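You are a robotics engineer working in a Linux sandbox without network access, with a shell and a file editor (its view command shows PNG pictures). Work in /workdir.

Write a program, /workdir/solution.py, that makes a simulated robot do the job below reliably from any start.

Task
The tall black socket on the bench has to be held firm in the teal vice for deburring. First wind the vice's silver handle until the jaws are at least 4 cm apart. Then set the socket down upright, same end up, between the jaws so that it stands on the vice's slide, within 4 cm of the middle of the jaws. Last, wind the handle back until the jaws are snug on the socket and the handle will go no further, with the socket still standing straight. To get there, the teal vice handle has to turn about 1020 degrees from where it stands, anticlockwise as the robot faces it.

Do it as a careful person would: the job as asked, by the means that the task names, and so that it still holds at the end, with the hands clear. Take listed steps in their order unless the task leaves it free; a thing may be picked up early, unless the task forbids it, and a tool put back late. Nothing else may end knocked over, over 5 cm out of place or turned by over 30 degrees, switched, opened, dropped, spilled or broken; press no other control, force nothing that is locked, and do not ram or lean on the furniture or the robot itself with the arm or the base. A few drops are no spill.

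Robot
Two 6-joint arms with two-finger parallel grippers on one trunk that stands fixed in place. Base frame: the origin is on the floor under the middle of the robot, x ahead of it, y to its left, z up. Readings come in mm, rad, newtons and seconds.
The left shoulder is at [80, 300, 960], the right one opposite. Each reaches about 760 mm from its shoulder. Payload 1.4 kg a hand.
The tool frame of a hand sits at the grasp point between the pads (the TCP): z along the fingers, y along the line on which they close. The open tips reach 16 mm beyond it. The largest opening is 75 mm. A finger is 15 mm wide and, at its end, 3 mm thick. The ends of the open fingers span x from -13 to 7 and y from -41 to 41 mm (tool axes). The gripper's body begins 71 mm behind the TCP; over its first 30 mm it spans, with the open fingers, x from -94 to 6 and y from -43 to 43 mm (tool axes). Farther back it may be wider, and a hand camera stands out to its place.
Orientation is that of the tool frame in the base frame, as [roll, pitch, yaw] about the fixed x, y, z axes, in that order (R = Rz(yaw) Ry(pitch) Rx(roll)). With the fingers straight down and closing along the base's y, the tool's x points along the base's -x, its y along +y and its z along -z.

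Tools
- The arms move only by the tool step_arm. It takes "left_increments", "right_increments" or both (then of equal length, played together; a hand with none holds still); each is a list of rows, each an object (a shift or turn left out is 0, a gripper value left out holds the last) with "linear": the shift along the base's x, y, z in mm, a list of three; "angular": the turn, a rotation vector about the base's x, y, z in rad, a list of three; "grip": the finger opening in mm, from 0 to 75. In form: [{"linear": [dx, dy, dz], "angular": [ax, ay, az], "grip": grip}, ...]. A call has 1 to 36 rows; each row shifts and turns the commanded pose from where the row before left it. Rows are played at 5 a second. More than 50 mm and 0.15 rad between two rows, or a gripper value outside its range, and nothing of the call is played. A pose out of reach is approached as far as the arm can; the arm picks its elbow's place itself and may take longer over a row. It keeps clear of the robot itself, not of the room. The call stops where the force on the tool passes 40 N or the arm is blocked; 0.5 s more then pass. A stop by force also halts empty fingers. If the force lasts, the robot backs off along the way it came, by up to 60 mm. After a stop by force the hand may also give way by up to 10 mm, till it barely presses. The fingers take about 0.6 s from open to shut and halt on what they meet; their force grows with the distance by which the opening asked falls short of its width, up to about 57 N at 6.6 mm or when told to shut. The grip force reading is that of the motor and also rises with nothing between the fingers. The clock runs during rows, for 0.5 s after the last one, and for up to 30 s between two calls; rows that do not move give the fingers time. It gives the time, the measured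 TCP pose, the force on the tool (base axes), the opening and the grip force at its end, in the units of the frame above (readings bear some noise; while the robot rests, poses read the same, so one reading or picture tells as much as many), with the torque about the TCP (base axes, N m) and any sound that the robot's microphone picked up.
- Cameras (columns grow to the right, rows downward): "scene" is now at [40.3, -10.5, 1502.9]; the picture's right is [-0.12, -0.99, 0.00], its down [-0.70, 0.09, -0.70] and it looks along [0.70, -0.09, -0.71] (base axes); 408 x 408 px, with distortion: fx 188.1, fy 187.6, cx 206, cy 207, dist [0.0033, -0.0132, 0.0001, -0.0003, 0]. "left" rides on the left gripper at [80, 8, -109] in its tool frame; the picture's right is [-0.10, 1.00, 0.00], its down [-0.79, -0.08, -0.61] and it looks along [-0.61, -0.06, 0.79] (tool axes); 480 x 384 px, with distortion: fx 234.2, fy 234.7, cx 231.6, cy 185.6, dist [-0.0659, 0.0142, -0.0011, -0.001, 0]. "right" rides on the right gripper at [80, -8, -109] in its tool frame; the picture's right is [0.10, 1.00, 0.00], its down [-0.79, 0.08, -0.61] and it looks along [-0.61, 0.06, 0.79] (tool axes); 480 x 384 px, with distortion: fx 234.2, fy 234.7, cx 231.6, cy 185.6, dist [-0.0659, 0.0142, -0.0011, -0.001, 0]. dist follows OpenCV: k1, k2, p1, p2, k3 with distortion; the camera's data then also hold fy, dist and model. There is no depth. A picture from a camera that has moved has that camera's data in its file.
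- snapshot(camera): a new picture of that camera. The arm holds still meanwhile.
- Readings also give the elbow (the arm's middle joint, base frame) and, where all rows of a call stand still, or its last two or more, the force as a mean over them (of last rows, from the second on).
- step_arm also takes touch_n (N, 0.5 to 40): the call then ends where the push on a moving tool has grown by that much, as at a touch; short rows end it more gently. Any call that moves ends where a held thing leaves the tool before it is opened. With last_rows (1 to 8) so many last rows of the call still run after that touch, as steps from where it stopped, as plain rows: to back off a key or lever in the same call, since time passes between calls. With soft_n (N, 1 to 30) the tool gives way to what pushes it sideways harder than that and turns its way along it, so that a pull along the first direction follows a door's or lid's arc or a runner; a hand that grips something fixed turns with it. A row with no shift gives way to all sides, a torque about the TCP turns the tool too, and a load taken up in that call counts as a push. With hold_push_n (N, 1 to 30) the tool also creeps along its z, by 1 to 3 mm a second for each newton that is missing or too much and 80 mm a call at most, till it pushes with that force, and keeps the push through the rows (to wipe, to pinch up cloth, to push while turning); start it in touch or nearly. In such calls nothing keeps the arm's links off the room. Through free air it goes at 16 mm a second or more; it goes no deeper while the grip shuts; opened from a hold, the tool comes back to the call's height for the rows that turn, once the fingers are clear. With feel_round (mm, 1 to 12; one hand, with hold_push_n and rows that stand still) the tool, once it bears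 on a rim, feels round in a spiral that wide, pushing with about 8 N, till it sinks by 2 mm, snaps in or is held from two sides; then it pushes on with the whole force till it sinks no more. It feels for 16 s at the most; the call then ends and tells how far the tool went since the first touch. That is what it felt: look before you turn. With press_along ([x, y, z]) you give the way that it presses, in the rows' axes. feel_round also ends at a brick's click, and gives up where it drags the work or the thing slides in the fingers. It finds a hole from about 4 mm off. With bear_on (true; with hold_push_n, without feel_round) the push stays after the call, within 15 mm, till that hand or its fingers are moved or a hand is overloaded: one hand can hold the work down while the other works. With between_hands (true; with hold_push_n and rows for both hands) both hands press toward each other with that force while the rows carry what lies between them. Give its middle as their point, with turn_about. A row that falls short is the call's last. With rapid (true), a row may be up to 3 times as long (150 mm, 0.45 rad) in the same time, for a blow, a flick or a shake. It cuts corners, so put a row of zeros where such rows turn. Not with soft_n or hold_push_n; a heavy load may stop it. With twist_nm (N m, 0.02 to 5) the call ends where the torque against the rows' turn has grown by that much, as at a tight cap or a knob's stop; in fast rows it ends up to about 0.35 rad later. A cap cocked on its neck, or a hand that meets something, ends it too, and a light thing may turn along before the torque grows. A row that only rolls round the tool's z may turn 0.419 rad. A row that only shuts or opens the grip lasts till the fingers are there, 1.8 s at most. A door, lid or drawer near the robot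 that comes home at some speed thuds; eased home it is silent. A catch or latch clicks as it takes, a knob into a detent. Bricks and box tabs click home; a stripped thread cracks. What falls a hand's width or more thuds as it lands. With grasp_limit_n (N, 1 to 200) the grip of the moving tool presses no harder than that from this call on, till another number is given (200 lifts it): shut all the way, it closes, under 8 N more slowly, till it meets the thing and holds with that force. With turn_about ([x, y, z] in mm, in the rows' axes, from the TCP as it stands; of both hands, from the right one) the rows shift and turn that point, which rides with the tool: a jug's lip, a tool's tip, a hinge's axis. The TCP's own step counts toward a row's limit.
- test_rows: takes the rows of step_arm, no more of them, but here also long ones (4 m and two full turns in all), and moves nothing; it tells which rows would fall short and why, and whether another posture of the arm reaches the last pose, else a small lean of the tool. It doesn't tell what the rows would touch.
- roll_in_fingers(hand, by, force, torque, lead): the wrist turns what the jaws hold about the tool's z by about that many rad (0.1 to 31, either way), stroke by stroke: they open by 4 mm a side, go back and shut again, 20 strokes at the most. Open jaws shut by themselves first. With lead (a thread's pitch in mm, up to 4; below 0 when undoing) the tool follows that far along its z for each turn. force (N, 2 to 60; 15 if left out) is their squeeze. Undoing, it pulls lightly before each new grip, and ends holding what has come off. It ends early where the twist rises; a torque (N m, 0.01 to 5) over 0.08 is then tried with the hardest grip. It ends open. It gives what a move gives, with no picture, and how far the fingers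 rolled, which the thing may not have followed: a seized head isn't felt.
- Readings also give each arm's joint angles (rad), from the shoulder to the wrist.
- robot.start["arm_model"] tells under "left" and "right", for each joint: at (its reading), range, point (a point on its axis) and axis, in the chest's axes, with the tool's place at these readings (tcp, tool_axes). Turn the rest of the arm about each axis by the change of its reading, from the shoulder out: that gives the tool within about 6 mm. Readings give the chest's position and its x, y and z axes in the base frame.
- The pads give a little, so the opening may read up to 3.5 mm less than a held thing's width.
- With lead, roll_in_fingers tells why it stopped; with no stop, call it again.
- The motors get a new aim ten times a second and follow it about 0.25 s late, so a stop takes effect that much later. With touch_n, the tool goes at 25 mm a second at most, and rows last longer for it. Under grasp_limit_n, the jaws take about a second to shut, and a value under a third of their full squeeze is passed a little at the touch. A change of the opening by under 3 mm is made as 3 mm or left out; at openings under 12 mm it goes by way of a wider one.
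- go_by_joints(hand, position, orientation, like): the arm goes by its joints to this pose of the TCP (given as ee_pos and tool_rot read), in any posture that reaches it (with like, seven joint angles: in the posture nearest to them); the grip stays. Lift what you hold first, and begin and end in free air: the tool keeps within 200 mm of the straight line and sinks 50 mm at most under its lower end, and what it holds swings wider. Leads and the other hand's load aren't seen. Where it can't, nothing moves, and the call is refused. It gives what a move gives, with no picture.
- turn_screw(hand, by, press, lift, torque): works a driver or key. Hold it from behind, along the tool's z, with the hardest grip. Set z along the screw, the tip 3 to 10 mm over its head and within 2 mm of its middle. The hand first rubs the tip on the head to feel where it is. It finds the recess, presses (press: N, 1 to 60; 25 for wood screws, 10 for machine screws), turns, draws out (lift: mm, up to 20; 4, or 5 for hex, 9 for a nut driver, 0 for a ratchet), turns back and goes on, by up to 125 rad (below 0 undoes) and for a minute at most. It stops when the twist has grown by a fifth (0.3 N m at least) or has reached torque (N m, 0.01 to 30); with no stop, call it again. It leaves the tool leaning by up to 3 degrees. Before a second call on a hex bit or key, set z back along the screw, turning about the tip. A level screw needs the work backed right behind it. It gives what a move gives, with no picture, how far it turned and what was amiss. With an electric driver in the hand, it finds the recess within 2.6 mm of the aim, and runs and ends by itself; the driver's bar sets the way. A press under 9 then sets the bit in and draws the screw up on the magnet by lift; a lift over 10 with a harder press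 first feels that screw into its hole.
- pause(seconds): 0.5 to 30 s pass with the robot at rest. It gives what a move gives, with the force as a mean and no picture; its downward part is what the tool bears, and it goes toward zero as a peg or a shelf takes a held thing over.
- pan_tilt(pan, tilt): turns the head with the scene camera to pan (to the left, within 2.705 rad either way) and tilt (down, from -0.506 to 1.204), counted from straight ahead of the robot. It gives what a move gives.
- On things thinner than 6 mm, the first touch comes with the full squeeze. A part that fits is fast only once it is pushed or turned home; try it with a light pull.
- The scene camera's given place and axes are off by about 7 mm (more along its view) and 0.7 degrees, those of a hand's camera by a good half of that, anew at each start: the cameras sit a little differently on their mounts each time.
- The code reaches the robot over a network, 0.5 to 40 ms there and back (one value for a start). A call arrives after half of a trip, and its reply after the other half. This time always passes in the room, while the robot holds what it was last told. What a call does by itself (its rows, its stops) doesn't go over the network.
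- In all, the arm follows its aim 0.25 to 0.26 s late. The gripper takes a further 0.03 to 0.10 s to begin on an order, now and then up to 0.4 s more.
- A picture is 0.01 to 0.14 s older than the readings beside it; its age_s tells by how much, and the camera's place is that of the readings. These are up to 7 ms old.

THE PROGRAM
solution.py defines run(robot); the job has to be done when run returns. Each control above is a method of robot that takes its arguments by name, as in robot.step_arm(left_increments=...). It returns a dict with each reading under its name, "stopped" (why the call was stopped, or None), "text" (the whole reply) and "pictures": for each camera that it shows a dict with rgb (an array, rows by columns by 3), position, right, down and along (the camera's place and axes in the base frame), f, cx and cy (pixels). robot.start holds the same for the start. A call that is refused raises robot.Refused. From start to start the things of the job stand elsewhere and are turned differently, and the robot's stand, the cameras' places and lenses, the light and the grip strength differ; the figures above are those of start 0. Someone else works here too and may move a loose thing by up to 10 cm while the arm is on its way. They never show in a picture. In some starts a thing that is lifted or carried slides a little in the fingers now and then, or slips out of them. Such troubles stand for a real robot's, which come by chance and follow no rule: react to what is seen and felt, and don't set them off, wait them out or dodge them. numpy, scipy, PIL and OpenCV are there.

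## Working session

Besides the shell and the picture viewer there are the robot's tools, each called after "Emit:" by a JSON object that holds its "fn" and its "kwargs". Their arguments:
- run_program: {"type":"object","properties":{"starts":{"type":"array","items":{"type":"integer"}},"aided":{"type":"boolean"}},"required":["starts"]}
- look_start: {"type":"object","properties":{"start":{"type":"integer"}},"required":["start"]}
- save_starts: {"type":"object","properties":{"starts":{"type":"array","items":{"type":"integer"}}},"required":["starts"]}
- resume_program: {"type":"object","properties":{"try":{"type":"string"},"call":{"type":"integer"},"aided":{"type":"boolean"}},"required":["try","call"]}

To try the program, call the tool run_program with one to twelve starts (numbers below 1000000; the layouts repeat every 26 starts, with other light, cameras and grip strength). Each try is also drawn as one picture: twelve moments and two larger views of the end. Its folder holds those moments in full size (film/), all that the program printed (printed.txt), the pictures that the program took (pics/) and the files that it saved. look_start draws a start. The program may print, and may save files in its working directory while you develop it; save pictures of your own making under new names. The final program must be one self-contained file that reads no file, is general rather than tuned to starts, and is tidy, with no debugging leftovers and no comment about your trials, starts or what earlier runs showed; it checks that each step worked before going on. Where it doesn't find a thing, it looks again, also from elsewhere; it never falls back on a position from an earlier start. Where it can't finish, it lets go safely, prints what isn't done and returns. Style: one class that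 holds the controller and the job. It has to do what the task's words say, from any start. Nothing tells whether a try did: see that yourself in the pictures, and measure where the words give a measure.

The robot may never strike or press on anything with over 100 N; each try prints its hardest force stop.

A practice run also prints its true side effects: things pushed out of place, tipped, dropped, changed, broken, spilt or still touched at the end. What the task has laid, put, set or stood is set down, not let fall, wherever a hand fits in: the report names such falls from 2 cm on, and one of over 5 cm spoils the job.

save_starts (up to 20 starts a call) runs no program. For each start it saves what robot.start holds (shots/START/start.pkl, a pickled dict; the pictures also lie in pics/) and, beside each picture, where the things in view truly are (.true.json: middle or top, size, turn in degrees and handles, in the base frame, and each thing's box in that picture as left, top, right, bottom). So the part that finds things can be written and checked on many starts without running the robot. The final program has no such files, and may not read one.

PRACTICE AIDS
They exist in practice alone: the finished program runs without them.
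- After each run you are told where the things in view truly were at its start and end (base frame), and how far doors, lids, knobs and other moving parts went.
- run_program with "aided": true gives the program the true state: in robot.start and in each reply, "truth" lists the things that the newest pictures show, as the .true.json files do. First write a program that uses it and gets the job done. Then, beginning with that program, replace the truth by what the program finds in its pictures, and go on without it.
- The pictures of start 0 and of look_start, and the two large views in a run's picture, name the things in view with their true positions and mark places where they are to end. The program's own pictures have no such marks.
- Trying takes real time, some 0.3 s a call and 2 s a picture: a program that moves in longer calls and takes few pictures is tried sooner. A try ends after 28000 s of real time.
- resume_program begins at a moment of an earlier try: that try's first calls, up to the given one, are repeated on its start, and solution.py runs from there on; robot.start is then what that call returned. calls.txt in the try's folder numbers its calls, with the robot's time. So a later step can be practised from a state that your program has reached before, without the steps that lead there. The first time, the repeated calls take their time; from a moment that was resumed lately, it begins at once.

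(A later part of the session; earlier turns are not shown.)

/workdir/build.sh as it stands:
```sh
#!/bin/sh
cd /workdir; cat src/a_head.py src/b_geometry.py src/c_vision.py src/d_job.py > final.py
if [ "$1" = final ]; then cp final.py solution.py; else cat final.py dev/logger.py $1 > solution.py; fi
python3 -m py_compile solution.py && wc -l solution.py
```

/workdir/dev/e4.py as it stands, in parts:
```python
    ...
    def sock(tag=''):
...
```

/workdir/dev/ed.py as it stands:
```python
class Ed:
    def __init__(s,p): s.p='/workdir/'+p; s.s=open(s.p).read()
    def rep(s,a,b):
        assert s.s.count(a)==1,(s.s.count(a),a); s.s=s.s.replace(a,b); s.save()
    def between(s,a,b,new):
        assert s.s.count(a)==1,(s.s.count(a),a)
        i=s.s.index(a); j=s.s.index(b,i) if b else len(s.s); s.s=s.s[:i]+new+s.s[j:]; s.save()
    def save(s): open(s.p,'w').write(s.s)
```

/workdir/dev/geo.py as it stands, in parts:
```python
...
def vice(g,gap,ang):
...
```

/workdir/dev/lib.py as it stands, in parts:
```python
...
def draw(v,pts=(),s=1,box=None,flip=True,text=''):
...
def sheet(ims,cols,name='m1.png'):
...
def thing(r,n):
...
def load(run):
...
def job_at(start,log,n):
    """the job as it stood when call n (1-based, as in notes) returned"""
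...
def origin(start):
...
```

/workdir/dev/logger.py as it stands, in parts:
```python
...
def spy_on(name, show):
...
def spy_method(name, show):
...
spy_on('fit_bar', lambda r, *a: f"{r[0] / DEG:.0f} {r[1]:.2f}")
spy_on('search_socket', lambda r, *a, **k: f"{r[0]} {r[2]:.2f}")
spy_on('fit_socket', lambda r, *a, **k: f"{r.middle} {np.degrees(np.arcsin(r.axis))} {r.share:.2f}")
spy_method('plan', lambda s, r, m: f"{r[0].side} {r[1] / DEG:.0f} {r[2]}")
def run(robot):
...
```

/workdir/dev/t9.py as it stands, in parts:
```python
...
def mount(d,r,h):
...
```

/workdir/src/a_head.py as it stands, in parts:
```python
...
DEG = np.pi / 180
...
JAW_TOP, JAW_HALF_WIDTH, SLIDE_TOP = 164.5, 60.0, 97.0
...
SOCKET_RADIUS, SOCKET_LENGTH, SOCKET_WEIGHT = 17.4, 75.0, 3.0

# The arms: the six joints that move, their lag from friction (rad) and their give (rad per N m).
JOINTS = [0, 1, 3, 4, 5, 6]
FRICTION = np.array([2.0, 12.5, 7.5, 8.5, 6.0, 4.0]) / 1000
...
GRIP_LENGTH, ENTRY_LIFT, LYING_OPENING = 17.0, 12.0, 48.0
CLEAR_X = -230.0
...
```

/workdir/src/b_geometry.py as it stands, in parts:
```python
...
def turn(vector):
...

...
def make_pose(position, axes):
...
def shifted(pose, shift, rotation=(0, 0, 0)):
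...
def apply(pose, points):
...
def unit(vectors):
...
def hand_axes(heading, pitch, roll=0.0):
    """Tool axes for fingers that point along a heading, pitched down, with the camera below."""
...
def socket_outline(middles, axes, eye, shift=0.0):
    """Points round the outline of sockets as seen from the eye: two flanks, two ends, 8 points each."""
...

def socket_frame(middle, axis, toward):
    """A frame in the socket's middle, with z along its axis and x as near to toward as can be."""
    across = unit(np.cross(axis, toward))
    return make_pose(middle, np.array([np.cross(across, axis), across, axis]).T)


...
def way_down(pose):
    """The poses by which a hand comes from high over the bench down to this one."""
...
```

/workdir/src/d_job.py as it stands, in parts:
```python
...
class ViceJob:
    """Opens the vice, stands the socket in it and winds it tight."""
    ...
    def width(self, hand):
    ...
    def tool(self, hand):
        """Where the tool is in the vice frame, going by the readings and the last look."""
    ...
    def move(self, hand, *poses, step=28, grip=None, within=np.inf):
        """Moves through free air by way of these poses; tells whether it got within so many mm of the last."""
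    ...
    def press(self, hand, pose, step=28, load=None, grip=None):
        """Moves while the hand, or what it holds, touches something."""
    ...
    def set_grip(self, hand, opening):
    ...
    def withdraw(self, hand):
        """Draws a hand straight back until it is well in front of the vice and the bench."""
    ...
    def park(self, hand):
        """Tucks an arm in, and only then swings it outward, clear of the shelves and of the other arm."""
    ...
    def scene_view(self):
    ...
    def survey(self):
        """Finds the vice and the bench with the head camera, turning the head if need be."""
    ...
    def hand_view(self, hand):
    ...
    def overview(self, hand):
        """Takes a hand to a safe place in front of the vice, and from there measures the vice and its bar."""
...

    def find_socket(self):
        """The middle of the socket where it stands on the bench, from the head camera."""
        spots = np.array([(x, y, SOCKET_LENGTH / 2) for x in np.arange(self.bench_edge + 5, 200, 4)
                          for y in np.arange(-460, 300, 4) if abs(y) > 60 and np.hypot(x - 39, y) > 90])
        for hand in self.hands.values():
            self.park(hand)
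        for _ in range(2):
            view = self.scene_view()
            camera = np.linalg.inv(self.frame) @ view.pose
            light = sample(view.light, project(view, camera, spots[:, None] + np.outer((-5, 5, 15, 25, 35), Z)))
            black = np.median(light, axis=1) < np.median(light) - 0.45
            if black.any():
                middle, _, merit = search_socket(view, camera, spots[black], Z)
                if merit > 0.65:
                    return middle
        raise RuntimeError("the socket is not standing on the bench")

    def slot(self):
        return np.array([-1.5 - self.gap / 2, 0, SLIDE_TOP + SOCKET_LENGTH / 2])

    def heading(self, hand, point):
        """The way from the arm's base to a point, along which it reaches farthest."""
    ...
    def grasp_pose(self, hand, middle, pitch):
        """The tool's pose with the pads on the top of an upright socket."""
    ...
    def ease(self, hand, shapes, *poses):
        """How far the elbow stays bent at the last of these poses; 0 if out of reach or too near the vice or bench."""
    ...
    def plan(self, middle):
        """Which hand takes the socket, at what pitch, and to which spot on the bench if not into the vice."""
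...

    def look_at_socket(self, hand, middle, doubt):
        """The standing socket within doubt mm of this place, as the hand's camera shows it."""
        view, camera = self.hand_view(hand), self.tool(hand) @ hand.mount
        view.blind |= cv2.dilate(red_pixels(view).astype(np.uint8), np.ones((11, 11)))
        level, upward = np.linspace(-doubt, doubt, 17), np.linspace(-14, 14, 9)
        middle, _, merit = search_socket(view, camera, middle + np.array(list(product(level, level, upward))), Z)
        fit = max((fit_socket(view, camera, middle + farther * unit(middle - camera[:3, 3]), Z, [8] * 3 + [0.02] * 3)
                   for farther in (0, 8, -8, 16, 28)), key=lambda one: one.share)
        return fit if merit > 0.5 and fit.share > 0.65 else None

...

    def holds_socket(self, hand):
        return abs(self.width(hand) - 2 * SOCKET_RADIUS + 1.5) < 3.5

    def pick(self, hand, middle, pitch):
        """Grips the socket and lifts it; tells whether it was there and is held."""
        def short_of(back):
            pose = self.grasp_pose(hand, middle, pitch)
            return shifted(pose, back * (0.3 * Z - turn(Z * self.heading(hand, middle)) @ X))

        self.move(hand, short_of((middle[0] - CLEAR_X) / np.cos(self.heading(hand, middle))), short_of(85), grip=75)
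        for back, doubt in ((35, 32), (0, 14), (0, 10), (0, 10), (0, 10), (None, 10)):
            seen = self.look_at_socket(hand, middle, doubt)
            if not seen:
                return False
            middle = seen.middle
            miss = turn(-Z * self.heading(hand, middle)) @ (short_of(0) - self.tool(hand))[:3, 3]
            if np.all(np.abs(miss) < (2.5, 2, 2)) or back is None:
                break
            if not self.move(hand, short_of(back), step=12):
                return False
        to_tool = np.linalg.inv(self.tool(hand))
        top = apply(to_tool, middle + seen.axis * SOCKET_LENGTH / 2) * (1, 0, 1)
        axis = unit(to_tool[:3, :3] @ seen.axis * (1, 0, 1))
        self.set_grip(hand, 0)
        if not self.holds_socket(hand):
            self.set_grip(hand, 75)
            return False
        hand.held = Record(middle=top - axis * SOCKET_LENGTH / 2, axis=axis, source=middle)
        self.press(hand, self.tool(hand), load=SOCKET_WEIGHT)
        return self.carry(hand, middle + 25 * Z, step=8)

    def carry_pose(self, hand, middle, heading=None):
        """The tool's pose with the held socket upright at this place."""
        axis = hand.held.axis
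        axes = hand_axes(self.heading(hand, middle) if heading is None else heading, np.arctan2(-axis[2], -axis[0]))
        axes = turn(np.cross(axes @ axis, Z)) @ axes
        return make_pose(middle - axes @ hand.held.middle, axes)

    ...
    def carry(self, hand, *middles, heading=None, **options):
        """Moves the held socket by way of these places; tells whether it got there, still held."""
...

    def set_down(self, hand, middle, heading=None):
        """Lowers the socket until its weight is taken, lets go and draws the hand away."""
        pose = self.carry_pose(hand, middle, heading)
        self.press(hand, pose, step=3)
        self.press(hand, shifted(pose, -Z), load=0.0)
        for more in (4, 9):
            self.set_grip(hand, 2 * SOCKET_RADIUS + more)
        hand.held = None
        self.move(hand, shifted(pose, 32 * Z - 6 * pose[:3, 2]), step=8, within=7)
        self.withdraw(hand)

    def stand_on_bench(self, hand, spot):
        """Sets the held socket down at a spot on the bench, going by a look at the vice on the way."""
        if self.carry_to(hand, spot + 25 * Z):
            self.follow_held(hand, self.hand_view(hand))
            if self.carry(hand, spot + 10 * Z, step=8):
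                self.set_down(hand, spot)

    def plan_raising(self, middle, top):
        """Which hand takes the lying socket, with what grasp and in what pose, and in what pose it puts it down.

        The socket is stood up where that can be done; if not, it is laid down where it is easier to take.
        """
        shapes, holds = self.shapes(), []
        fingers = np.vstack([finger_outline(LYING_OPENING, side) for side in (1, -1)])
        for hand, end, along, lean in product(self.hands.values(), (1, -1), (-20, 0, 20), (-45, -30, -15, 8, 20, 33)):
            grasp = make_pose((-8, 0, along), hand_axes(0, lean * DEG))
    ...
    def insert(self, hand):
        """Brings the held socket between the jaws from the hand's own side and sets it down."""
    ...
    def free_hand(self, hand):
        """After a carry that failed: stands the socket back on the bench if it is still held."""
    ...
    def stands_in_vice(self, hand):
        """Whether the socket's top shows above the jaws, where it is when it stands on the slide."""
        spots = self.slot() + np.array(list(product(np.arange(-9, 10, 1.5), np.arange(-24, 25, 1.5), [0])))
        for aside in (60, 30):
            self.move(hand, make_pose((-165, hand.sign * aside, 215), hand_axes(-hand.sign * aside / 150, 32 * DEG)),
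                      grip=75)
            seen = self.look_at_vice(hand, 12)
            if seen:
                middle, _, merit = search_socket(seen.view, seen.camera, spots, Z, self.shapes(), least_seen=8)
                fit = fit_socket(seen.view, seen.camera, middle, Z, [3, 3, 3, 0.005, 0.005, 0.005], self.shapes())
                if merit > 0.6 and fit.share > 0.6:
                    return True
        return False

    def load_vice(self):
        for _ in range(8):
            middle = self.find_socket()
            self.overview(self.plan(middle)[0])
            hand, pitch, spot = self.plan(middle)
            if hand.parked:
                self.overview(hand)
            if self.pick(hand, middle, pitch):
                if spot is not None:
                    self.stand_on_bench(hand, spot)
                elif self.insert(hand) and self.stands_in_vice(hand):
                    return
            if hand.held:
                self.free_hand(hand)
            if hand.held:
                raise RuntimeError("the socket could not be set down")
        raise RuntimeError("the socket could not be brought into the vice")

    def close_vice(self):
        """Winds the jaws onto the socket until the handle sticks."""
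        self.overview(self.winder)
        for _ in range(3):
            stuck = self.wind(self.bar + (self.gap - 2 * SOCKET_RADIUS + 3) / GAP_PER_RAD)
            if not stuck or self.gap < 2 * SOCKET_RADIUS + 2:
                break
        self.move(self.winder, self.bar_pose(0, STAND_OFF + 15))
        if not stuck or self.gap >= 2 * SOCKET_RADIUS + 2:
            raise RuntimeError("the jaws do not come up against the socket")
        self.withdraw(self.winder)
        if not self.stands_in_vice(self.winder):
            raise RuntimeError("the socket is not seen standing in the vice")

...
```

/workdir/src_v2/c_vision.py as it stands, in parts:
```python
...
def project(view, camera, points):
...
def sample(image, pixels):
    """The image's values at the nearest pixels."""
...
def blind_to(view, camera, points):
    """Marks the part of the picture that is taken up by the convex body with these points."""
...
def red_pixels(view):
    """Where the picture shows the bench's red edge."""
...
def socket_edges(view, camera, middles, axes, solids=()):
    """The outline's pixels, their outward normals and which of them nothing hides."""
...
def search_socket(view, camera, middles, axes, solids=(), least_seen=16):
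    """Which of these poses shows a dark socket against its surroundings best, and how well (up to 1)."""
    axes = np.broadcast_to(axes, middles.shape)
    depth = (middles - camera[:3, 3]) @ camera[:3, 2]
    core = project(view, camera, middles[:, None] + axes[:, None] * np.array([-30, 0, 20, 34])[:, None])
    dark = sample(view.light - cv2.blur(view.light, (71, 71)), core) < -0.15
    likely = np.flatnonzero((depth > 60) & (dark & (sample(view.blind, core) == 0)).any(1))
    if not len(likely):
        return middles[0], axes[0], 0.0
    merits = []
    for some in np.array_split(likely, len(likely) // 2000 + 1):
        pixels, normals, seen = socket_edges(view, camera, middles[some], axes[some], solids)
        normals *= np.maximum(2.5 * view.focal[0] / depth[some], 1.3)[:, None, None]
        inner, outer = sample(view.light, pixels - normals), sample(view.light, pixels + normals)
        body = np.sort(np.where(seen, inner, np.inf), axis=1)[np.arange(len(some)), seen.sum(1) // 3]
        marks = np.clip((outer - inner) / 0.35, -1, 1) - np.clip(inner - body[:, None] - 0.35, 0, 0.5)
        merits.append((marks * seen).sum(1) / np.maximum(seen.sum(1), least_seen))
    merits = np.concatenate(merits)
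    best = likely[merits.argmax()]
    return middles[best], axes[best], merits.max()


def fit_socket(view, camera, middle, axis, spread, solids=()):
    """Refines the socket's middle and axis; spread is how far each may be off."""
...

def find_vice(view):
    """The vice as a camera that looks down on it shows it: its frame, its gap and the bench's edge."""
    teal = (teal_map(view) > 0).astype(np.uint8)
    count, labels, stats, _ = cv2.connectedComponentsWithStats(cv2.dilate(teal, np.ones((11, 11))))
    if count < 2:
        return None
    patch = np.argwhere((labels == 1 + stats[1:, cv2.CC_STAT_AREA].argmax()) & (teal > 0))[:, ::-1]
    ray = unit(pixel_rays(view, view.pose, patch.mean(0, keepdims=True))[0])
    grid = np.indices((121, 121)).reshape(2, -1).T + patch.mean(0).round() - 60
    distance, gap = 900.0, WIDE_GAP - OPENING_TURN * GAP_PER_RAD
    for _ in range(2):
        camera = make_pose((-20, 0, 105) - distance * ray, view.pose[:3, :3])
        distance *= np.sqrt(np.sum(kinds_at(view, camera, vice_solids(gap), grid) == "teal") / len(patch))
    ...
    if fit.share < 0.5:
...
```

```bash
cd /workdir && cat > dev/edit5.py <<'E'
from ed import Ed
v=Ed('src/c_vision.py')
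v.rep('''def find_vice(view):''','''def top_signs(view, camera, socket):
    """Above 0 where the socket's axis seems to point to its open end, below 0 where it does not.

    The open end shows a dark hole within a lighter rim, and the label sits nearer the closed end.
    """
    def light_at(radii, angles, heights):
        points = np.stack(np.broadcast_arrays(radii * np.cos(angles), radii * np.sin(angles), heights), axis=-1)
        return sample(view.light, project(view, camera, apply(frame, points)))

    frame = socket_frame(socket.middle, socket.axis, camera[:3, 3] - socket.middle)
    heights = np.arange(-22, 23)
    side = light_at(SOCKET_RADIUS, np.arange(-60, 61, 5)[:, None] * DEG, heights)
    label = -(np.maximum(side - np.median(side, axis=1, keepdims=True) - 0.3, 0) @ np.sign(heights)).mean()
    eye = apply(np.linalg.inv(frame), camera[:3, 3])
    near, hole = np.sign(eye[2]), 0.0
    if near * eye[2] - SOCKET_LENGTH / 2 > 0.35 * eye[0]:
        face = light_at(np.array([3, 6, 9, 14, 15.5])[:, None], np.arange(0, 360, 10) * DEG, near * SOCKET_LENGTH / 2)
        hole = np.median(face[3:].max(0)) - np.median(face[:3])
    return label, near, hole


def find_vice(view):''')
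d=Ed('src/d_job.py')
d.between('    def find_socket(','    def slot(','''    def find_socket(self):
        """The socket where the head camera shows it on the bench, standing or lying, or None."""
        spots = np.array([(x, y, 0) for x in np.arange(self.bench_edge + 5, 200, 4)
                          for y in np.arange(-460, 300, 4) if abs(y) > 40 and np.hypot(x - 39, y) > 90])
        for hand in self.hands.values():
            self.park(hand)
        for _ in range(2):
            view, finds = self.scene_view(), []
            camera = np.linalg.inv(self.frame) @ view.pose
            for axis in RESTING_AXES:
                middles = spots + resting_height(axis) * Z
                light = sample(view.light, project(view, camera, middles[:, None] + np.outer(range(-20, 30, 10), axis)))
                black = np.median(light, axis=1) < np.median(light) - 0.45
                if black.any():
                    finds.append(search_socket(view, camera, middles[black], axis))
            socket = max(finds, key=lambda find: find.merit + 0.1 * find.axis[2], default=None)
            if socket and socket.merit > 0.5:
                return socket
        return None

''')
d.between('    def look_at_socket(','    def holds_socket(','''    def socket_view(self, hand):
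        """A hand camera's view without the bench's red edge, which outshines the socket's outline, and its pose."""
        view = self.hand_view(hand)
        view.blind |= cv2.dilate(red_pixels(view).astype(np.uint8), np.ones((11, 11)))
        return view, self.tool(hand) @ hand.mount

    def follow_held(self, hand, view):
        """Measures how the socket sits in the fingers, and hides it from the view."""
        held = hand.held
        axes = np.array([turn(Y * angle) @ held.axis for angle in np.arange(-12, 13, 2) * DEG])
        tops = held.middle + np.outer(SOCKET_LENGTH / 2 + np.arange(-14, 5), held.axis)
        middles = (tops[:, None] - axes * SOCKET_LENGTH / 2).reshape(-1, 3)
        found = search_socket(view, hand.mount, middles, np.tile(axes, (len(tops), 1)), least_seen=12)
        fit = fit_socket(view, hand.mount, found.middle, found.axis, [2, 0.5, 2, 0.01, 0.02, 0.01])
        if found.merit > 0.55 and fit.share > 0.7:
            held.middle, held.axis = fit.middle, fit.axis
        blind_to(view, hand.mount, socket_outline(held.middle, held.axis, hand.mount[:3, 3]))

''')
d.between('    def pick(','    def carry_pose(','''    def seize(self, hand, socket, short_of):
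        """Closes in on the socket, look by look, and grips it; tells whether it was there and is held.

        short_of(socket, back) is the tool's pose so many mm short of the grip.
        """
        for back, doubt in ((35, 32), (0, 14), (0, 10), (0, 10), (0, 10), (None, 10)):
            socket = locate_socket(*self.socket_view(hand), socket, doubt)
            if not socket:
                return False
            to_tool = np.linalg.inv(self.tool(hand))
            if np.all(np.abs(to_tool @ short_of(socket, 0))[:3, 3] < (2, 2, 2.5)) or back is None:
                break
            if not self.move(hand, short_of(socket, back), step=12):
                return False
        top = apply(to_tool, socket.middle + socket.axis * SOCKET_LENGTH / 2) * (1, 0, 1)
        axis, opening = unit(to_tool[:3, :3] @ socket.axis * (1, 0, 1)), self.width(hand)
        self.set_grip(hand, 0)
        if not self.holds_socket(hand):
            self.set_grip(hand, min(opening, 75))
            return False
        hand.held = Record(middle=top - axis * SOCKET_LENGTH / 2, axis=axis, source=socket.middle)
        return self.press(hand, self.tool(hand), load=SOCKET_WEIGHT)

    def pick(self, hand, socket, pitch):
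        """Grips the standing socket by its top and lifts it; tells whether it is held."""
        def short_of(seen, back):
            away = 0.3 * Z - turn(Z * self.heading(hand, seen.middle)) @ X
            return shifted(self.grasp_pose(hand, seen.middle, pitch), back * away)

        front = (socket.middle[0] - CLEAR_X) / np.cos(self.heading(hand, socket.middle))
        self.move(hand, short_of(socket, front), short_of(socket, 85), grip=75)
        return self.seize(hand, socket, short_of) and self.carry(hand, hand.held.source + 25 * Z, step=8)

''')
d.between('    def set_down(','    def stand_on_bench(','''    def let_go(self, hand, pose):
        """Lowers the socket until its weight is taken, and opens the fingers a little."""
        self.press(hand, pose, step=3)
        self.press(hand, shifted(pose, -Z), load=0.0)
        for more in (4, 9):
            self.set_grip(hand, 2 * SOCKET_RADIUS + more)
        hand.held = None

    def set_down(self, hand, middle, heading=None):
        """Stands the socket, held by its top, at this place and draws the hand away."""
        pose = self.carry_pose(hand, middle, heading)
        self.let_go(hand, pose)
        self.move(hand, shifted(pose, 32 * Z - 6 * pose[:3, 2]), step=8, within=7)
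        self.withdraw(hand)

''')
d.rep('''    def plan_raising(self''','''    def examine(self, middle):
        """The socket near this place from close by, with its axis pointing to its open end, or None."""
        hand = self.hands["left" if middle[1] > 0 else "right"]
        self.overview(hand)
        shapes, socket, signs = self.shapes(), None, 0.0
        for bearing in (45, 10, 65, 25):
            axes = hand_axes(-hand.sign * bearing * DEG, 55 * DEG)
            poses = [make_pose((*middle[:2], 105) - back * axes[:, 2] * (1, 1, 0), axes) for back in (100, 160, 220)]
            pose = next((pose for pose in poses if self.ease(hand, shapes, pose)), None)
            if pose is None:
                continue
            self.withdraw(hand)
            self.move(hand, *self.from_front(pose), grip=75)
            view, camera = self.socket_view(hand)
            seen = [locate_socket(view, camera, Record(middle=np.r_[middle[:2], resting_height(axis)], axis=axis), 32)
                    for axis in RESTING_AXES[[0, 1, 4, 7, 10]]]
            seen = max(filter(None, seen), key=lambda one: one.merit + one.share, default=None)
            if seen:
                if socket and seen.axis @ socket.axis < 0:
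                    seen.axis = -seen.axis
                socket, middle = seen, seen.middle
                label, near, hole = top_signs(view, camera, socket)
                signs += np.clip(label, -1, 1) + (hole != 0) * near * np.clip((hole - 0.1) / 0.1, -1, 1)
                if abs(signs) > 11.5:
                    break
        if socket:
            socket.axis = socket.axis * np.sign(signs)
        return socket

    def from_front(self, pose):
        """The way to a pose over the bench: at its height, straight in from the front."""
        return shifted(pose, X * min(CLEAR_X - pose[0, 3], 0)), pose

    def raise_socket(self, socket):
        """Takes the lying socket and stands it up, or else lays it down where that is easier."""
        def short_of(seen, back):
            pose = socket_frame(seen.middle, unit(seen.axis * (1, 1, 0)), -Z) @ grasp
            return shifted(pose, -back * pose[:3, 2])

        socket.axis = unit(socket.axis * (1, 1, 0))
        hold, put, _ = self.plan_raising(np.r_[socket.middle[:2], SOCKET_RADIUS], socket.axis)
        hand, high = hold.hand, way_down(hold.take)[0]
        grasp = np.linalg.inv(socket_frame(np.r_[socket.middle[:2], SOCKET_RADIUS], socket.axis, -Z)) @ hold.take
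        if hand.parked:
            self.overview(hand)
        self.withdraw(hand)
        self.move(hand, *self.from_front(high), shifted(high, -50 * Z), grip=LYING_OPENING)
        if self.seize(hand, socket, short_of):
            self.move(hand, *way_down(self.tool(hand))[1::-1], step=15)
            for pose in self.way_across(self.tool(hand), put):
                if self.holds_socket(hand):
                    self.move(hand, pose, step=15)
        if self.holds_socket(hand):
            self.let_go(hand, shifted(put, -2 * Z))
        hand.held, hand.load = None, 0.0
        self.move(hand, *way_down(self.tool(hand))[1::-1], step=15)

    def way_across(self, start, put):
        """From high over the bench to just above the pose in which the socket is put down, round the vice."""
        high, way = way_down(put)[0], []
        if start[1, 3] * put[1, 3] < 0:
            way = [make_pose((-60, np.sign(pose[1, 3]) * 110, JAW_TOP + 75), high[:3, :3]) for pose in (start, put)]
        return [*way, high, shifted(put, 10 * Z)]

    def plan_raising(self''')
d.rep('''                middle, _, merit = search_socket(seen.view, seen.camera, spots, Z, self.shapes(), least_seen=8)
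                fit = fit_socket(seen.view, seen.camera, middle, Z, [3, 3, 3, 0.005, 0.005, 0.005], self.shapes())
                if merit > 0.6 and fit.share > 0.6:''','''                found = search_socket(seen.view, seen.camera, spots, Z, self.shapes(), least_seen=8)
                fit = fit_socket(seen.view, seen.camera, found.middle, Z, [3] * 3 + [0.005] * 3, self.shapes())
                if found.merit > 0.6 and fit.share > 0.6:''')
d.between('    def load_vice(','    def close_vice(','''    def fetch(self, socket):
        """Takes the standing socket to the vice, or to a spot from which the other hand can; tells whether it did."""
        self.overview(self.plan(socket.middle)[0])
        hand, pitch, spot = self.plan(socket.middle)
        if hand.parked:
            self.overview(hand)
        if self.pick(hand, socket, pitch):
            if spot is not None:
                self.stand_on_bench(hand, spot)
            elif self.insert(hand) and self.stands_in_vice(hand):
                return True
        if hand.held:
            self.free_hand(hand)
        if hand.held:
            raise RuntimeError("the socket could not be set down")
        return False

    def load_vice(self):
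        """Brings the socket into the vice, looking for it anew whenever it is not where it was meant to be."""
        for attempt in range(12):
            socket = self.find_socket()
            if socket and (attempt or socket.axis[2] < 0.7):
                socket = self.examine(socket.middle)
            if not socket:
                self.overview(self.winder)
                if self.stands_in_vice(self.winder):
                    return
                raise RuntimeError("the socket is nowhere to be seen")
            if socket.axis[2] < -0.7:
                raise RuntimeError("the socket stands on its open end")
            if socket.axis[2] < 0.7:
                self.raise_socket(socket)
            elif self.fetch(socket):
                return
        raise RuntimeError("the socket could not be brought into the vice")

''')
v.rep('''        return middles[0], axes[0], 0.0''','''        return Record(middle=middles[0], axis=axes[0], merit=0.0)''')
v.rep('''    return middles[best], axes[best], merits.max()''','''    return Record(middle=middles[best], axis=axes[best], merit=merits.max())''')
v.rep('''def top_signs(''','''def locate_socket(view, camera, socket, doubt):
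    """The socket within doubt mm of where it is thought to stand or lie on the bench, or None."""
    standing = abs(socket.axis[2]) > 0.7
    axes = [Z] if standing else [turn(Z * angle) @ unit(socket.axis * (1, 1, 0)) for angle in np.linspace(-0.32, 0.32, 5)]
    level, upward = np.linspace(-doubt, doubt, 17), np.linspace(-14, 14, 9 if standing else 5)
    middles = socket.middle + np.array(list(product(level, level, upward)))
    found = max((search_socket(view, camera, middles, axis) for axis in axes), key=lambda one: one.merit)
    spread = [8] * 3 + [0.02, 0.02, 0.02 if standing else 0.1]
    fit = max((fit_socket(view, camera, found.middle + farther * unit(found.middle - camera[:3, 3]), found.axis, spread)
               for farther in (0, 8, -8, 16, 28)), key=lambda one: one.share)
    fit.merit = found.merit
    return fit if fit.merit > 0.5 and fit.share > 0.65 else None


def top_signs(''')
g=Ed('src/b_geometry.py')
g.rep('''def socket_frame(''','''def resting_height(axis):
    return SOCKET_LENGTH / 2 if abs(axis[2]) > 0.7 else SOCKET_RADIUS


def socket_frame(''')
a=Ed('src/a_head.py')
a.rep('''
# The arms''','''RESTING_AXES = np.array([Z] + [(np.cos(angle), np.sin(angle), 0) for angle in np.arange(0, 180, 15) * DEG])

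# The arms''')
l=Ed('dev/logger.py')
l.rep('''spy_on('search_socket', lambda r, *a, **k: f"{r[0]} {r[2]:.2f}")
spy_on('fit_socket', lambda r, *a, **k: f"{r.middle} {np.degrees(np.arcsin(r.axis))} {r.share:.2f}")
''','''def sock(r): return "None" if not r else f"{r.middle} yaw {np.degrees(np.arctan2(r.axis[1], r.axis[0])):.0f} up {np.degrees(np.arcsin(r.axis[2])):.0f} m{getattr(r, 'merit', 0):.2f} s{getattr(r, 'share', 0):.2f}"
spy_on('locate_socket', lambda r, *a, **k: sock(r))
spy_on('top_signs', lambda r, *a, **k: np.round(r, 2).tolist())
spy_method('find_socket', lambda s, r: sock(r))
spy_method('examine', lambda s, r, m: sock(r))
spy_method('follow_held', lambda s, r, h, v: f"{h.held.middle} {np.degrees(np.arctan2(-h.held.axis[2], -h.held.axis[0])):.0f}")
spy_method('plan_raising', lambda s, r, m, t: f"{r[0].hand.side} ease {r[0].ease:.2f} grasp {r[0].grasp[:3, 3]} lean {np.degrees(np.arcsin(-r[0].grasp[2, 2])):.0f} pitch {np.degrees(np.arcsin(-r[0].take[2, 2])):.0f} goal {r[2]}")
''')
E
cd dev && python3 edit5.py && cd .. && cat > dev/x3.py <<'E'

def trial(self):
    self.survey(); self.overview(self.winder)
    socket = self.find_socket(); self.overview(self.plan(socket.middle)[0])
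    hand, pitch, _ = self.plan(socket.middle)
    rng = np.random.default_rng(int(self.robot.start['pictures']['scene']['rgb'].sum()))
    if self.pick(hand, socket, pitch):
        self.carry(hand, hand.held.source + (rng.uniform(-25, 0), rng.uniform(0, 60), rng.uniform(30, 90)), heading=self.heading(hand, socket.middle) + rng.uniform(-0.3, 0.3))
        self.set_grip(hand, 75); hand.held, hand.load = None, 0.0
    for _ in range(5):
        socket = self.find_socket(); socket = socket and self.examine(socket.middle)
        if not socket or abs(socket.axis[2]) > 0.7: break
        self.raise_socket(socket)
    print('RESULT', sock(socket), self.robot.truth['impact socket'].get('tilt'))
ViceJob.run = trial
E
./build.sh dev/x3.py
```

```text
1330 solution.py
```

Emit:
{"fn": "run_program", "kwargs": {"starts": [3,6,11], "aided": true}}

```text
start 3: the program ran to its end; ended at 52 s after 30 calls; force stops 0; side effects: impact socket x5 tipped; impact socket x5 on the floor; teal vice jaw is still touched; picture: runs/017_start3/film.png
truly, at the start (base frame, mm): teal vice handle middle [533.0, 20.0, 915.0], turned to 1620.0 degrees (shut 0.0, open 2880.0); impact socket middle [610.0, -200.0, 877.0], turned -90.0 degrees; teal vice jaws top [630.0, 20.0, 937.0], turned -90.0 degrees; socket middle [600.0, 201.0, 859.0], turned -90.0 degrees; teal vice jaw middle [622.0, 20.0, 930.0], slid to 27.0 (shut 0.0, open 48.0)
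truly, at the end (base frame, mm): teal vice handle middle [533.0, 20.0, 915.0], turned to 1620.0 degrees (shut 0.0, open 2880.0); teal vice jaw middle [622.0, 20.0, 930.0], slid to 27.0 (shut 0.0, open 48.0); socket middle [600.0, 201.0, 859.0], turned -90.0 degrees
truly, parts that move: teal vice handle turns from 0 (shut) to 2880 (open) degrees: 1620 at the start, 1620 to 1620 on the way, 1620 at the end; teal vice jaw slides from 0 (shut) to 48 (open) mm: 27 at the start, 27 to 27 on the way, 27 at the end; moving half of the red hose pliers turns from 0 (shut) to 30 (open) degrees: 0 at the start, 0 to 0 on the way, 0 at the end
Traceback (most recent call last):
  File "solution.py", line 1311, in run
    spy.job = job = ViceJob(spy); job.run()
                                  ~~~~~~~^^
  File "solution.py", line 1328, in trial
    self.raise_socket(socket)
    ~~~~~~~~~~~~~~~~~^^^^^^^^
  File "solution.py", line 1071, in raise_socket
    hold, put, _ = self.plan_raising(np.r_[socket.middle[:2], SOCKET_RADIUS], socket.axis)
                   ~~~~~~~~~~~~~~~~~^^^^^^^^^^^^^^^^^^^^^^^^^^^^^^^^^^^^^^^^^^^^^^^^^^^^^^
  File "solution.py", line 1295, in g
    r = f(self, *a, **k); note('     ' + name, show(self, r, *a)); return r
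  File "solution.py", line 1129, in plan_raising
    raise RuntimeError("the socket has fallen over where it cannot be reached")
RuntimeError: the socket has fallen over where it cannot be reached

start 6: the program ran to its end; ended at 57 s after 33 calls; force stops 0; side effects: none; picture: runs/017_start6/film.png
truly, at the start (base frame, mm): teal vice handle middle [583.0, 20.0, 915.0], turned to 1620.0 degrees (shut 0.0, open 2880.0); impact socket middle [660.0, -200.0, 877.0], turned -90.0 degrees; teal vice jaws top [680.0, 20.0, 937.0], turned -90.0 degrees; socket middle [650.0, 201.0, 859.0], turned -90.0 degrees; teal vice jaw middle [672.0, 20.0, 930.0], slid to 27.0 (shut 0.0, open 48.0)
truly, at the end (base frame, mm): teal vice handle middle [583.0, 20.0, 915.0], turned to 1620.0 degrees (shut 0.0, open 2880.0); impact socket middle [642.0, -199.0, 877.0], turned -86.0 degrees; teal vice jaws top [680.0, 20.0, 937.0], turned -90.0 degrees; teal vice jaw middle [672.0, 20.0, 930.0], slid to 27.0 (shut 0.0, open 48.0); socket middle [491.0, 572.0, 949.0], turned -101.0 degrees; rail anvil middle [970.0, -332.0, 915.0], turned -90.0 degrees; moving half of the red hose pliers middle [497.0, 716.0, 936.0], turned to 0.0 degrees (shut 0.0, open 30.0); socket middle [650.0, 201.0, 859.0], turned -90.0 degrees; hose pliers middle [513.0, 708.0, 936.0], turned -85.0 degrees
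truly, parts that move: teal vice handle turns from 0 (shut) to 2880 (open) degrees: 1620 at the start, 1620 to 1620 on the way, 1620 at the end; teal vice jaw slides from 0 (shut) to 48 (open) mm: 27 at the start, 27 to 27 on the way, 27 at the end; moving half of the red hose pliers turns from 0 (shut) to 30 (open) degrees: 0 at the start, 0 to 0 on the way, 0 at the end
RESULT [ -57.8 -217.8   44.6] yaw -65 up 89 m0.88 s1.00 0

start 11: the program ran to its end; ended at 244 s after 113 calls; force stops 0; side effects: impact socket x5 tipped; impact socket x5 was dropped, not set down; impact socket was let fall 5 cm into its place; picture: runs/017_start11/film.png
truly, at the start (base frame, mm): teal vice handle middle [533.0, 120.0, 915.0], turned to 1620.0 degrees (shut 0.0, open 2880.0); impact socket middle [610.0, -100.0, 877.0], turned -90.0 degrees; socket middle [600.0, 301.0, 859.0], turned -90.0 degrees; teal vice jaw middle [622.0, 120.0, 930.0], slid to 27.0 (shut 0.0, open 48.0)
truly, at the end (base frame, mm): teal vice handle middle [533.0, 120.0, 915.0], turned to 1620.0 degrees (shut 0.0, open 2880.0); impact socket middle [637.0, -97.0, 857.0], turned -128.0 degrees; teal vice jaw middle [622.0, 120.0, 930.0], slid to 27.0 (shut 0.0, open 48.0); socket middle [441.0, 672.0, 949.0], turned -101.0 degrees; rail anvil middle [920.0, -232.0, 915.0], turned -90.0 degrees; socket middle [600.0, 301.0, 859.0], turned -90.0 degrees
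truly, parts that move: teal vice handle turns from 0 (shut) to 2880 (open) degrees: 1620 at the start, 1620 to 1620 on the way, 1620 at the end; teal vice jaw slides from 0 (shut) to 48 (open) mm: 27 at the start, 27 to 27 on the way, 27 at the end
RESULT [   4.1 -210.3    8.1] yaw -40 up -0 m0.76 s0.75 90
```

```bash
cd /workdir; cat > dev/n2.sh <<'E'
#!/bin/bash
# n2.sh run from to [width]: short notes
awk -v a=$2 -v b=$3 '$1>=a && $1<=b' /workdir/runs/$1/notes.txt | grep -v "fit_vice\|fit_bar\|/park\|overview" | sed -E "s/(load|close|open)_vice\///; s/miss\[[^]]*\]\[[^]]*\] //; s/\/?(socket_view\/)?(hand|scene)_view snapshot \{'camera': '([a-z]+)'\}/ PIC/; s/ +/ /g; s/\[ /[/g; s/ H[0-9]+//; s/raise_socket/rs/" | cut -c1-${4:-130}
E
chmod +x dev/n2.sh; dev/n2.sh 017_start3 17 30; echo; dev/n2.sh 017_start11 17 62
```

```text
 17 pick/seize/press r t27 at[-31.9 -218.2 74.6] el1.93 w33.3 S[-32. -219. 39.] t0
 18 pick/carry/move r t28 at[-34.1 -219.6 94.2] el1.89 w33.0 S[-35. -221. 58.] t1
 19 carry/move r t29 at[-44.3 -203.3 97.8] el1.88 w33.0 S[-46. -204. 62.] t2
 20 set_grip r t31 at[-32.7 -200.5 128.3] el1.86 w74.6 S[-217. -221. -445.] t100
 23 find_socket PIC S[118. -233. -803.] t180
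 23 find_socket [65.8 88. 17.4] yaw 15 up 0 m0.53 s0.00
 26 examine/move l t44 at[-25.3 175.7 101.3] el0.60 w74.9 S[118. -233. -803.] t180
 27 examine PIC S[118. -233. -803.] t180
 27 locate_socket None
 27 locate_socket None
 27 locate_socket None
 27 locate_socket None
 27 locate_socket None
 28 examine/withdraw/move l t47 at[-156.6 266.8 140.5] el1.65 w74.9 S[118. -233. -803.] t180
 29 examine/move l t52 at[-61.5 107.3 107.5] el0.63 w74.9 S[118. -233. -803.] t180
 30 examine PIC S[118. -233. -803.] t180
 30 locate_socket None
 30 locate_socket [114.3 49.6 -4.2] yaw 0 up 1 m0.53 s0.66
 30 locate_socket None
 30 locate_socket None
 30 locate_socket None
 30 top_signs [0.01, -1.0, -0.36]
 30 examine [114.3 49.6 -4.2] yaw 0 up 1 m0.53 s0.66
 30 Traceback (most recent call last):

 17 pick/seize/press l t28 at[-34.8 -216. 76. ] el1.09 w33.7 S[-33. -221. 39.] t0
 18 pick/carry/move l t30 at[-37.3 -214.5 91.5] el1.06 w33.7 S[-34. -218. 54.] t1
 19 carry/move l t31 at[-52.5 -177.8 108.2] el1.32 w33.3 S[-50. -180. 72.] t1
 20 set_grip l t33 at[-45.8 -182.9 139.8] el1.32 w74.9 S[-7. -218. 17.] t90
 23 find_socket PIC S[-7. -218. 17.] t90
 23 find_socket [-10.9 -216. 17.4] yaw 135 up 0 m0.90 s0.00
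 26 examine/move r t48 at[-49.1 -255.1 110.8] el0.65 w75.0 S[-7. -218. 17.] t90
 27 examine PIC S[-7. -218. 17.] t90
 27 locate_socket None
 27 locate_socket None
 27 locate_socket None
 27 locate_socket None
 27 locate_socket [-13. -217. 20.8] yaw 135 up -1 m0.57 s0.69
 27 top_signs [-6.12, -1.0, 0.0]
 28 examine/withdraw/move r t51 at[-197.9 -402.9 111.5] el1.79 w75.0 S[-7. -218. 17.] t90
 29 examine/move r t54 at[-70. -228. 105.5] el0.97 w75.0 S[-7. -218. 17.] t90
 30 examine PIC S[-7. -218. 17.] t90
 30 locate_socket None
 30 locate_socket None
 30 locate_socket None
 30 locate_socket None
 30 locate_socket [-9.3 -216.4 15.9] yaw 137 up 0 m0.91 s0.88
 30 top_signs [-7.3, 1.0, 0.08]
 31 examine/withdraw/move r t58 at[-228.7 -254.9 106.3] el1.91 w75.0 S[-7. -218. 17.] t90
 32 examine/move r t60 at[-62.2 -241.8 105.6] el0.92 w75.0 S[-7. -218. 17.] t90
 33 examine PIC S[-7. -218. 17.] t90
 33 locate_socket None
 33 locate_socket None
 33 locate_socket None
 33 locate_socket None
 33 locate_socket [-11. -215.4 17.7] yaw 139 up 0 m0.71 s0.72
 33 top_signs [-6.52, 1.0, 0.0]
 33 examine [-11. -215.4 17.7] yaw -41 up -0 m0.71 s0.72
 33 plan_raising right ease 0.99 grasp [-8. 0. -20.] lean -45 pitch 42 goal (0, array([-58.9, -200. , 17.4]))
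 34 rs/withdraw/move r t66 at[-228.6 -320. 108.4] el2.00 w75.0 S[-7. -218. 17.] t90
 35 rs/move r t71 at[-49.4 -192.1 107. ] el0.99 w48.0 S[-7. -218. 17.] t90
 36 rs/seize PIC S[-7. -218. 17.] t90
 36 locate_socket [-7.1 -226.5 16.3] yaw -41 up 0 m0.70 s0.78
 37 rs/seize/move r t73 at[-48.8 -204.6 46.8] el1.20 w48.0 S[-7. -218. 17.] t90
 38 rs/seize PIC S[-7. -218. 17.] t90
 38 locate_socket None
 39 rs/move r t76 at[-72.9 -194.3 163.6] el0.89 w48.0 S[-5. -217. 17.] t90
 42 find_socket PIC S[-5. -217. 17.] t90
 42 find_socket [-6.9 -212. 17.4] yaw 135 up 0 m0.82 s0.00
 45 examine/move r t91 at[-48.3 -251.9 106.7] el0.56 w75.0 S[-5. -217. 17.] t90
 46 examine PIC S[-5. -217. 17.] t90
 46 locate_socket None
 46 locate_socket None
 46 locate_socket None
 46 locate_socket None
 46 locate_socket None
 47 examine/withdraw/move r t94 at[-195.6 -397. 106.3] el1.77 w75.0 S[-5. -217. 17.] t90
 48 examine/move r t98 at[-64.7 -222.4 104.7] el0.88 w75.0 S[-5. -217. 17.] t90
 49 examine PIC S[-5. -217. 17.] t90
 49 locate_socket None
 49 locate_socket None
 49 locate_socket None
 49 locate_socket None
 49 locate_socket [-8.1 -215.6 16.2] yaw 138 up -0 m0.88 s0.88
 49 top_signs [-6.89, 1.0, 0.06]
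 50 examine/withdraw/move r t101 at[-228.3 -249.6 105.1] el1.89 w75.0 S[-5. -217. 17.] t90
 51 examine/move r t104 at[-61. -239.5 106.2] el0.90 w75.0 S[-5. -217. 17.] t90
 52 examine PIC S[-5. -217. 17.] t90
 52 locate_socket None
 52 locate_socket None
 52 locate_socket None
 52 locate_socket None
 52 locate_socket [-11.4 -214.8 17.9] yaw 142 up 1 m0.75 s0.72
 52 top_signs [-6.38, 1.0, 0.0]
 52 examine [-11.4 -214.8 17.9] yaw -38 up -1 m0.75 s0.72
 52 plan_raising right ease 1.03 grasp [-8. 0. 0.] lean -45 pitch 42 goal (0, array([-58.9, -200. , 17.4]))
 53 rs/withdraw/move r t109 at[-229.7 -317.8 107. ] el2.00 w75.0 S[-5. -217. 17.] t90
 54 rs/move r t114 at[-36.9 -208. 103.4] el1.02 w48.0 S[-5. -217. 17.] t90
 55 rs/seize PIC S[-5. -217. 17.] t90
 55 locate_socket None
 56 rs/move r t117 at[-64.8 -200.8 223.3] el0.38 w48.0 S[-5. -217. 17.] t90
 59 find_socket PIC S[-5. -217. 17.] t90
 59 find_socket [-2.9 -216. 17.4] yaw 135 up 0 m0.83 s0.00
 62 examine/move r t131 at[-66.4 -280.8 103.4] el0.91 w75.0 S[-5. -217. 17.] t90
```

```bash
cd /workdir && cat > dev/v13.py <<'E'
from lib import *
ims=[]
for a in sys.argv[1:]:
    run,n=a.split(':'); n=int(n); start,log=pickle.load(open(f'runs/{run}/log.pkl','rb')); O=origin(start)
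    j=job_at(start,log,n); h=j.hands[log[n-1][2]['camera']]; v,cam=j.socket_view(h); S=thing(log[n-1][3],'impact socket')
    c=project(v,cam,np.array(S['centre'])-O).astype(int)
    ims.append(draw(v,s=2,box=(c[0]-90,c[1]-80,c[0]+90,c[1]+80),text=a))
sheet(ims,4)
E
python3 dev/v13.py 017_start11:{27,30,33,36,38,46,52,55}
```

```text
(no output)
```

View /workdir/m1.png

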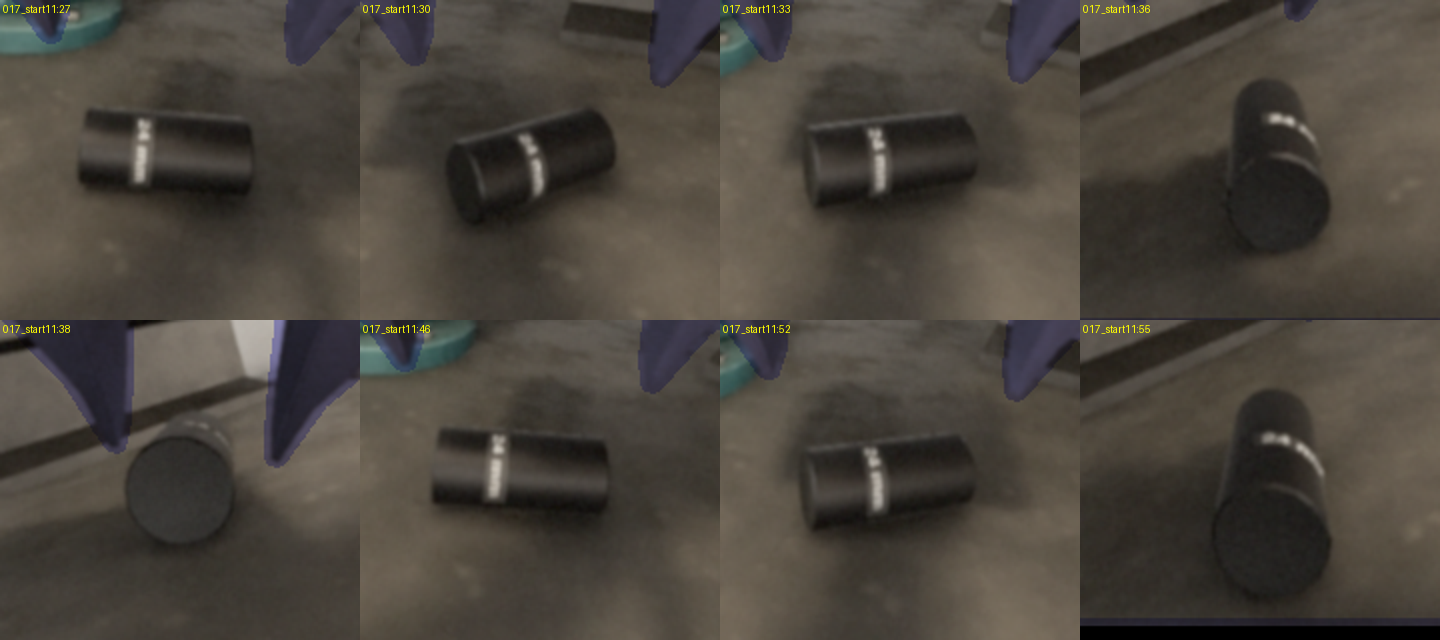

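```bash
cd /workdir && cat > dev/v14.py <<'E'
from lib import *
import lib
def cases():
    out=[]
    for run in sys.argv[1].split(','):
      for f in sorted(glob.glob(f'runs/{run}*/log.pkl')):
        start,log=pickle.load(open(f,'rb')); O=origin(start); axis=None
        for n,(name,tag,k,r,st) in enumerate(log,1):
            S=thing(r,'impact socket')
            if name=='snapshot' and k['camera']!='scene' and S and S['tilt']==90 and 'overview' not in tag:
                j=job_at(start,log,n); h=j.hands[k['camera']]
                if h.held: continue
                v,cam=j.socket_view(h); out.append((f'{f[5:17].strip("/l")}:{n}',v,cam,np.array(S['centre'])-O,S['yaw']))
    return out
C=cases(); ims=[]
for name,v,cam,m,yaw in C[::int(sys.argv[2])]:
    axis=turn(Z*(yaw+90)*DEG)@X; t=time.time()
    best=None
    for ax in RESTING_AXES[[1,4,7,10]]:
        s=lib.locate_raw(v,cam,Record(middle=m,axis=ax),24) if hasattr(lib,'locate_raw') else None
        if best is None or s.merit+s.share>best.merit+best.share: best=s
    px,nr,seen=socket_edges(v,cam,best.middle,best.axis); c=project(v,cam,m).astype(int)
    ims.append(draw(v,[(px[seen],'yellow')],s=2,box=(c[0]-70,c[1]-65,c[0]+70,c[1]+65),text=f'{name} m{best.merit:.2f} s{best.share:.2f} {(best.middle-m).round()}'))
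print(len(C)); sheet(ims,6)
E
cat >> dev/lib.py <<'E'
import inspect
_s=open('/workdir/src/c_vision.py').read(); _s=_s[_s.index('def locate_socket'):_s.index('def top_signs')]
import re as _re
exec(_re.sub(r'return fit if .*','return fit',_s.replace('locate_socket','locate_raw')))
E
cat > dev/edit6.py <<'E'
from ed import Ed
v=Ed('src/c_vision.py')
v.rep('''        inner, outer = sample(view.light, pixels - normals), sample(view.light, pixels + normals)
''','''        inner = np.minimum(sample(view.light, pixels - normals), sample(view.light, pixels - 2 * normals))
        outer = sample(view.light, pixels + normals)
''')
E
python3 dev/v14.py 016,017_start11 2; cp m1.png m2.png
```

```text
36
```

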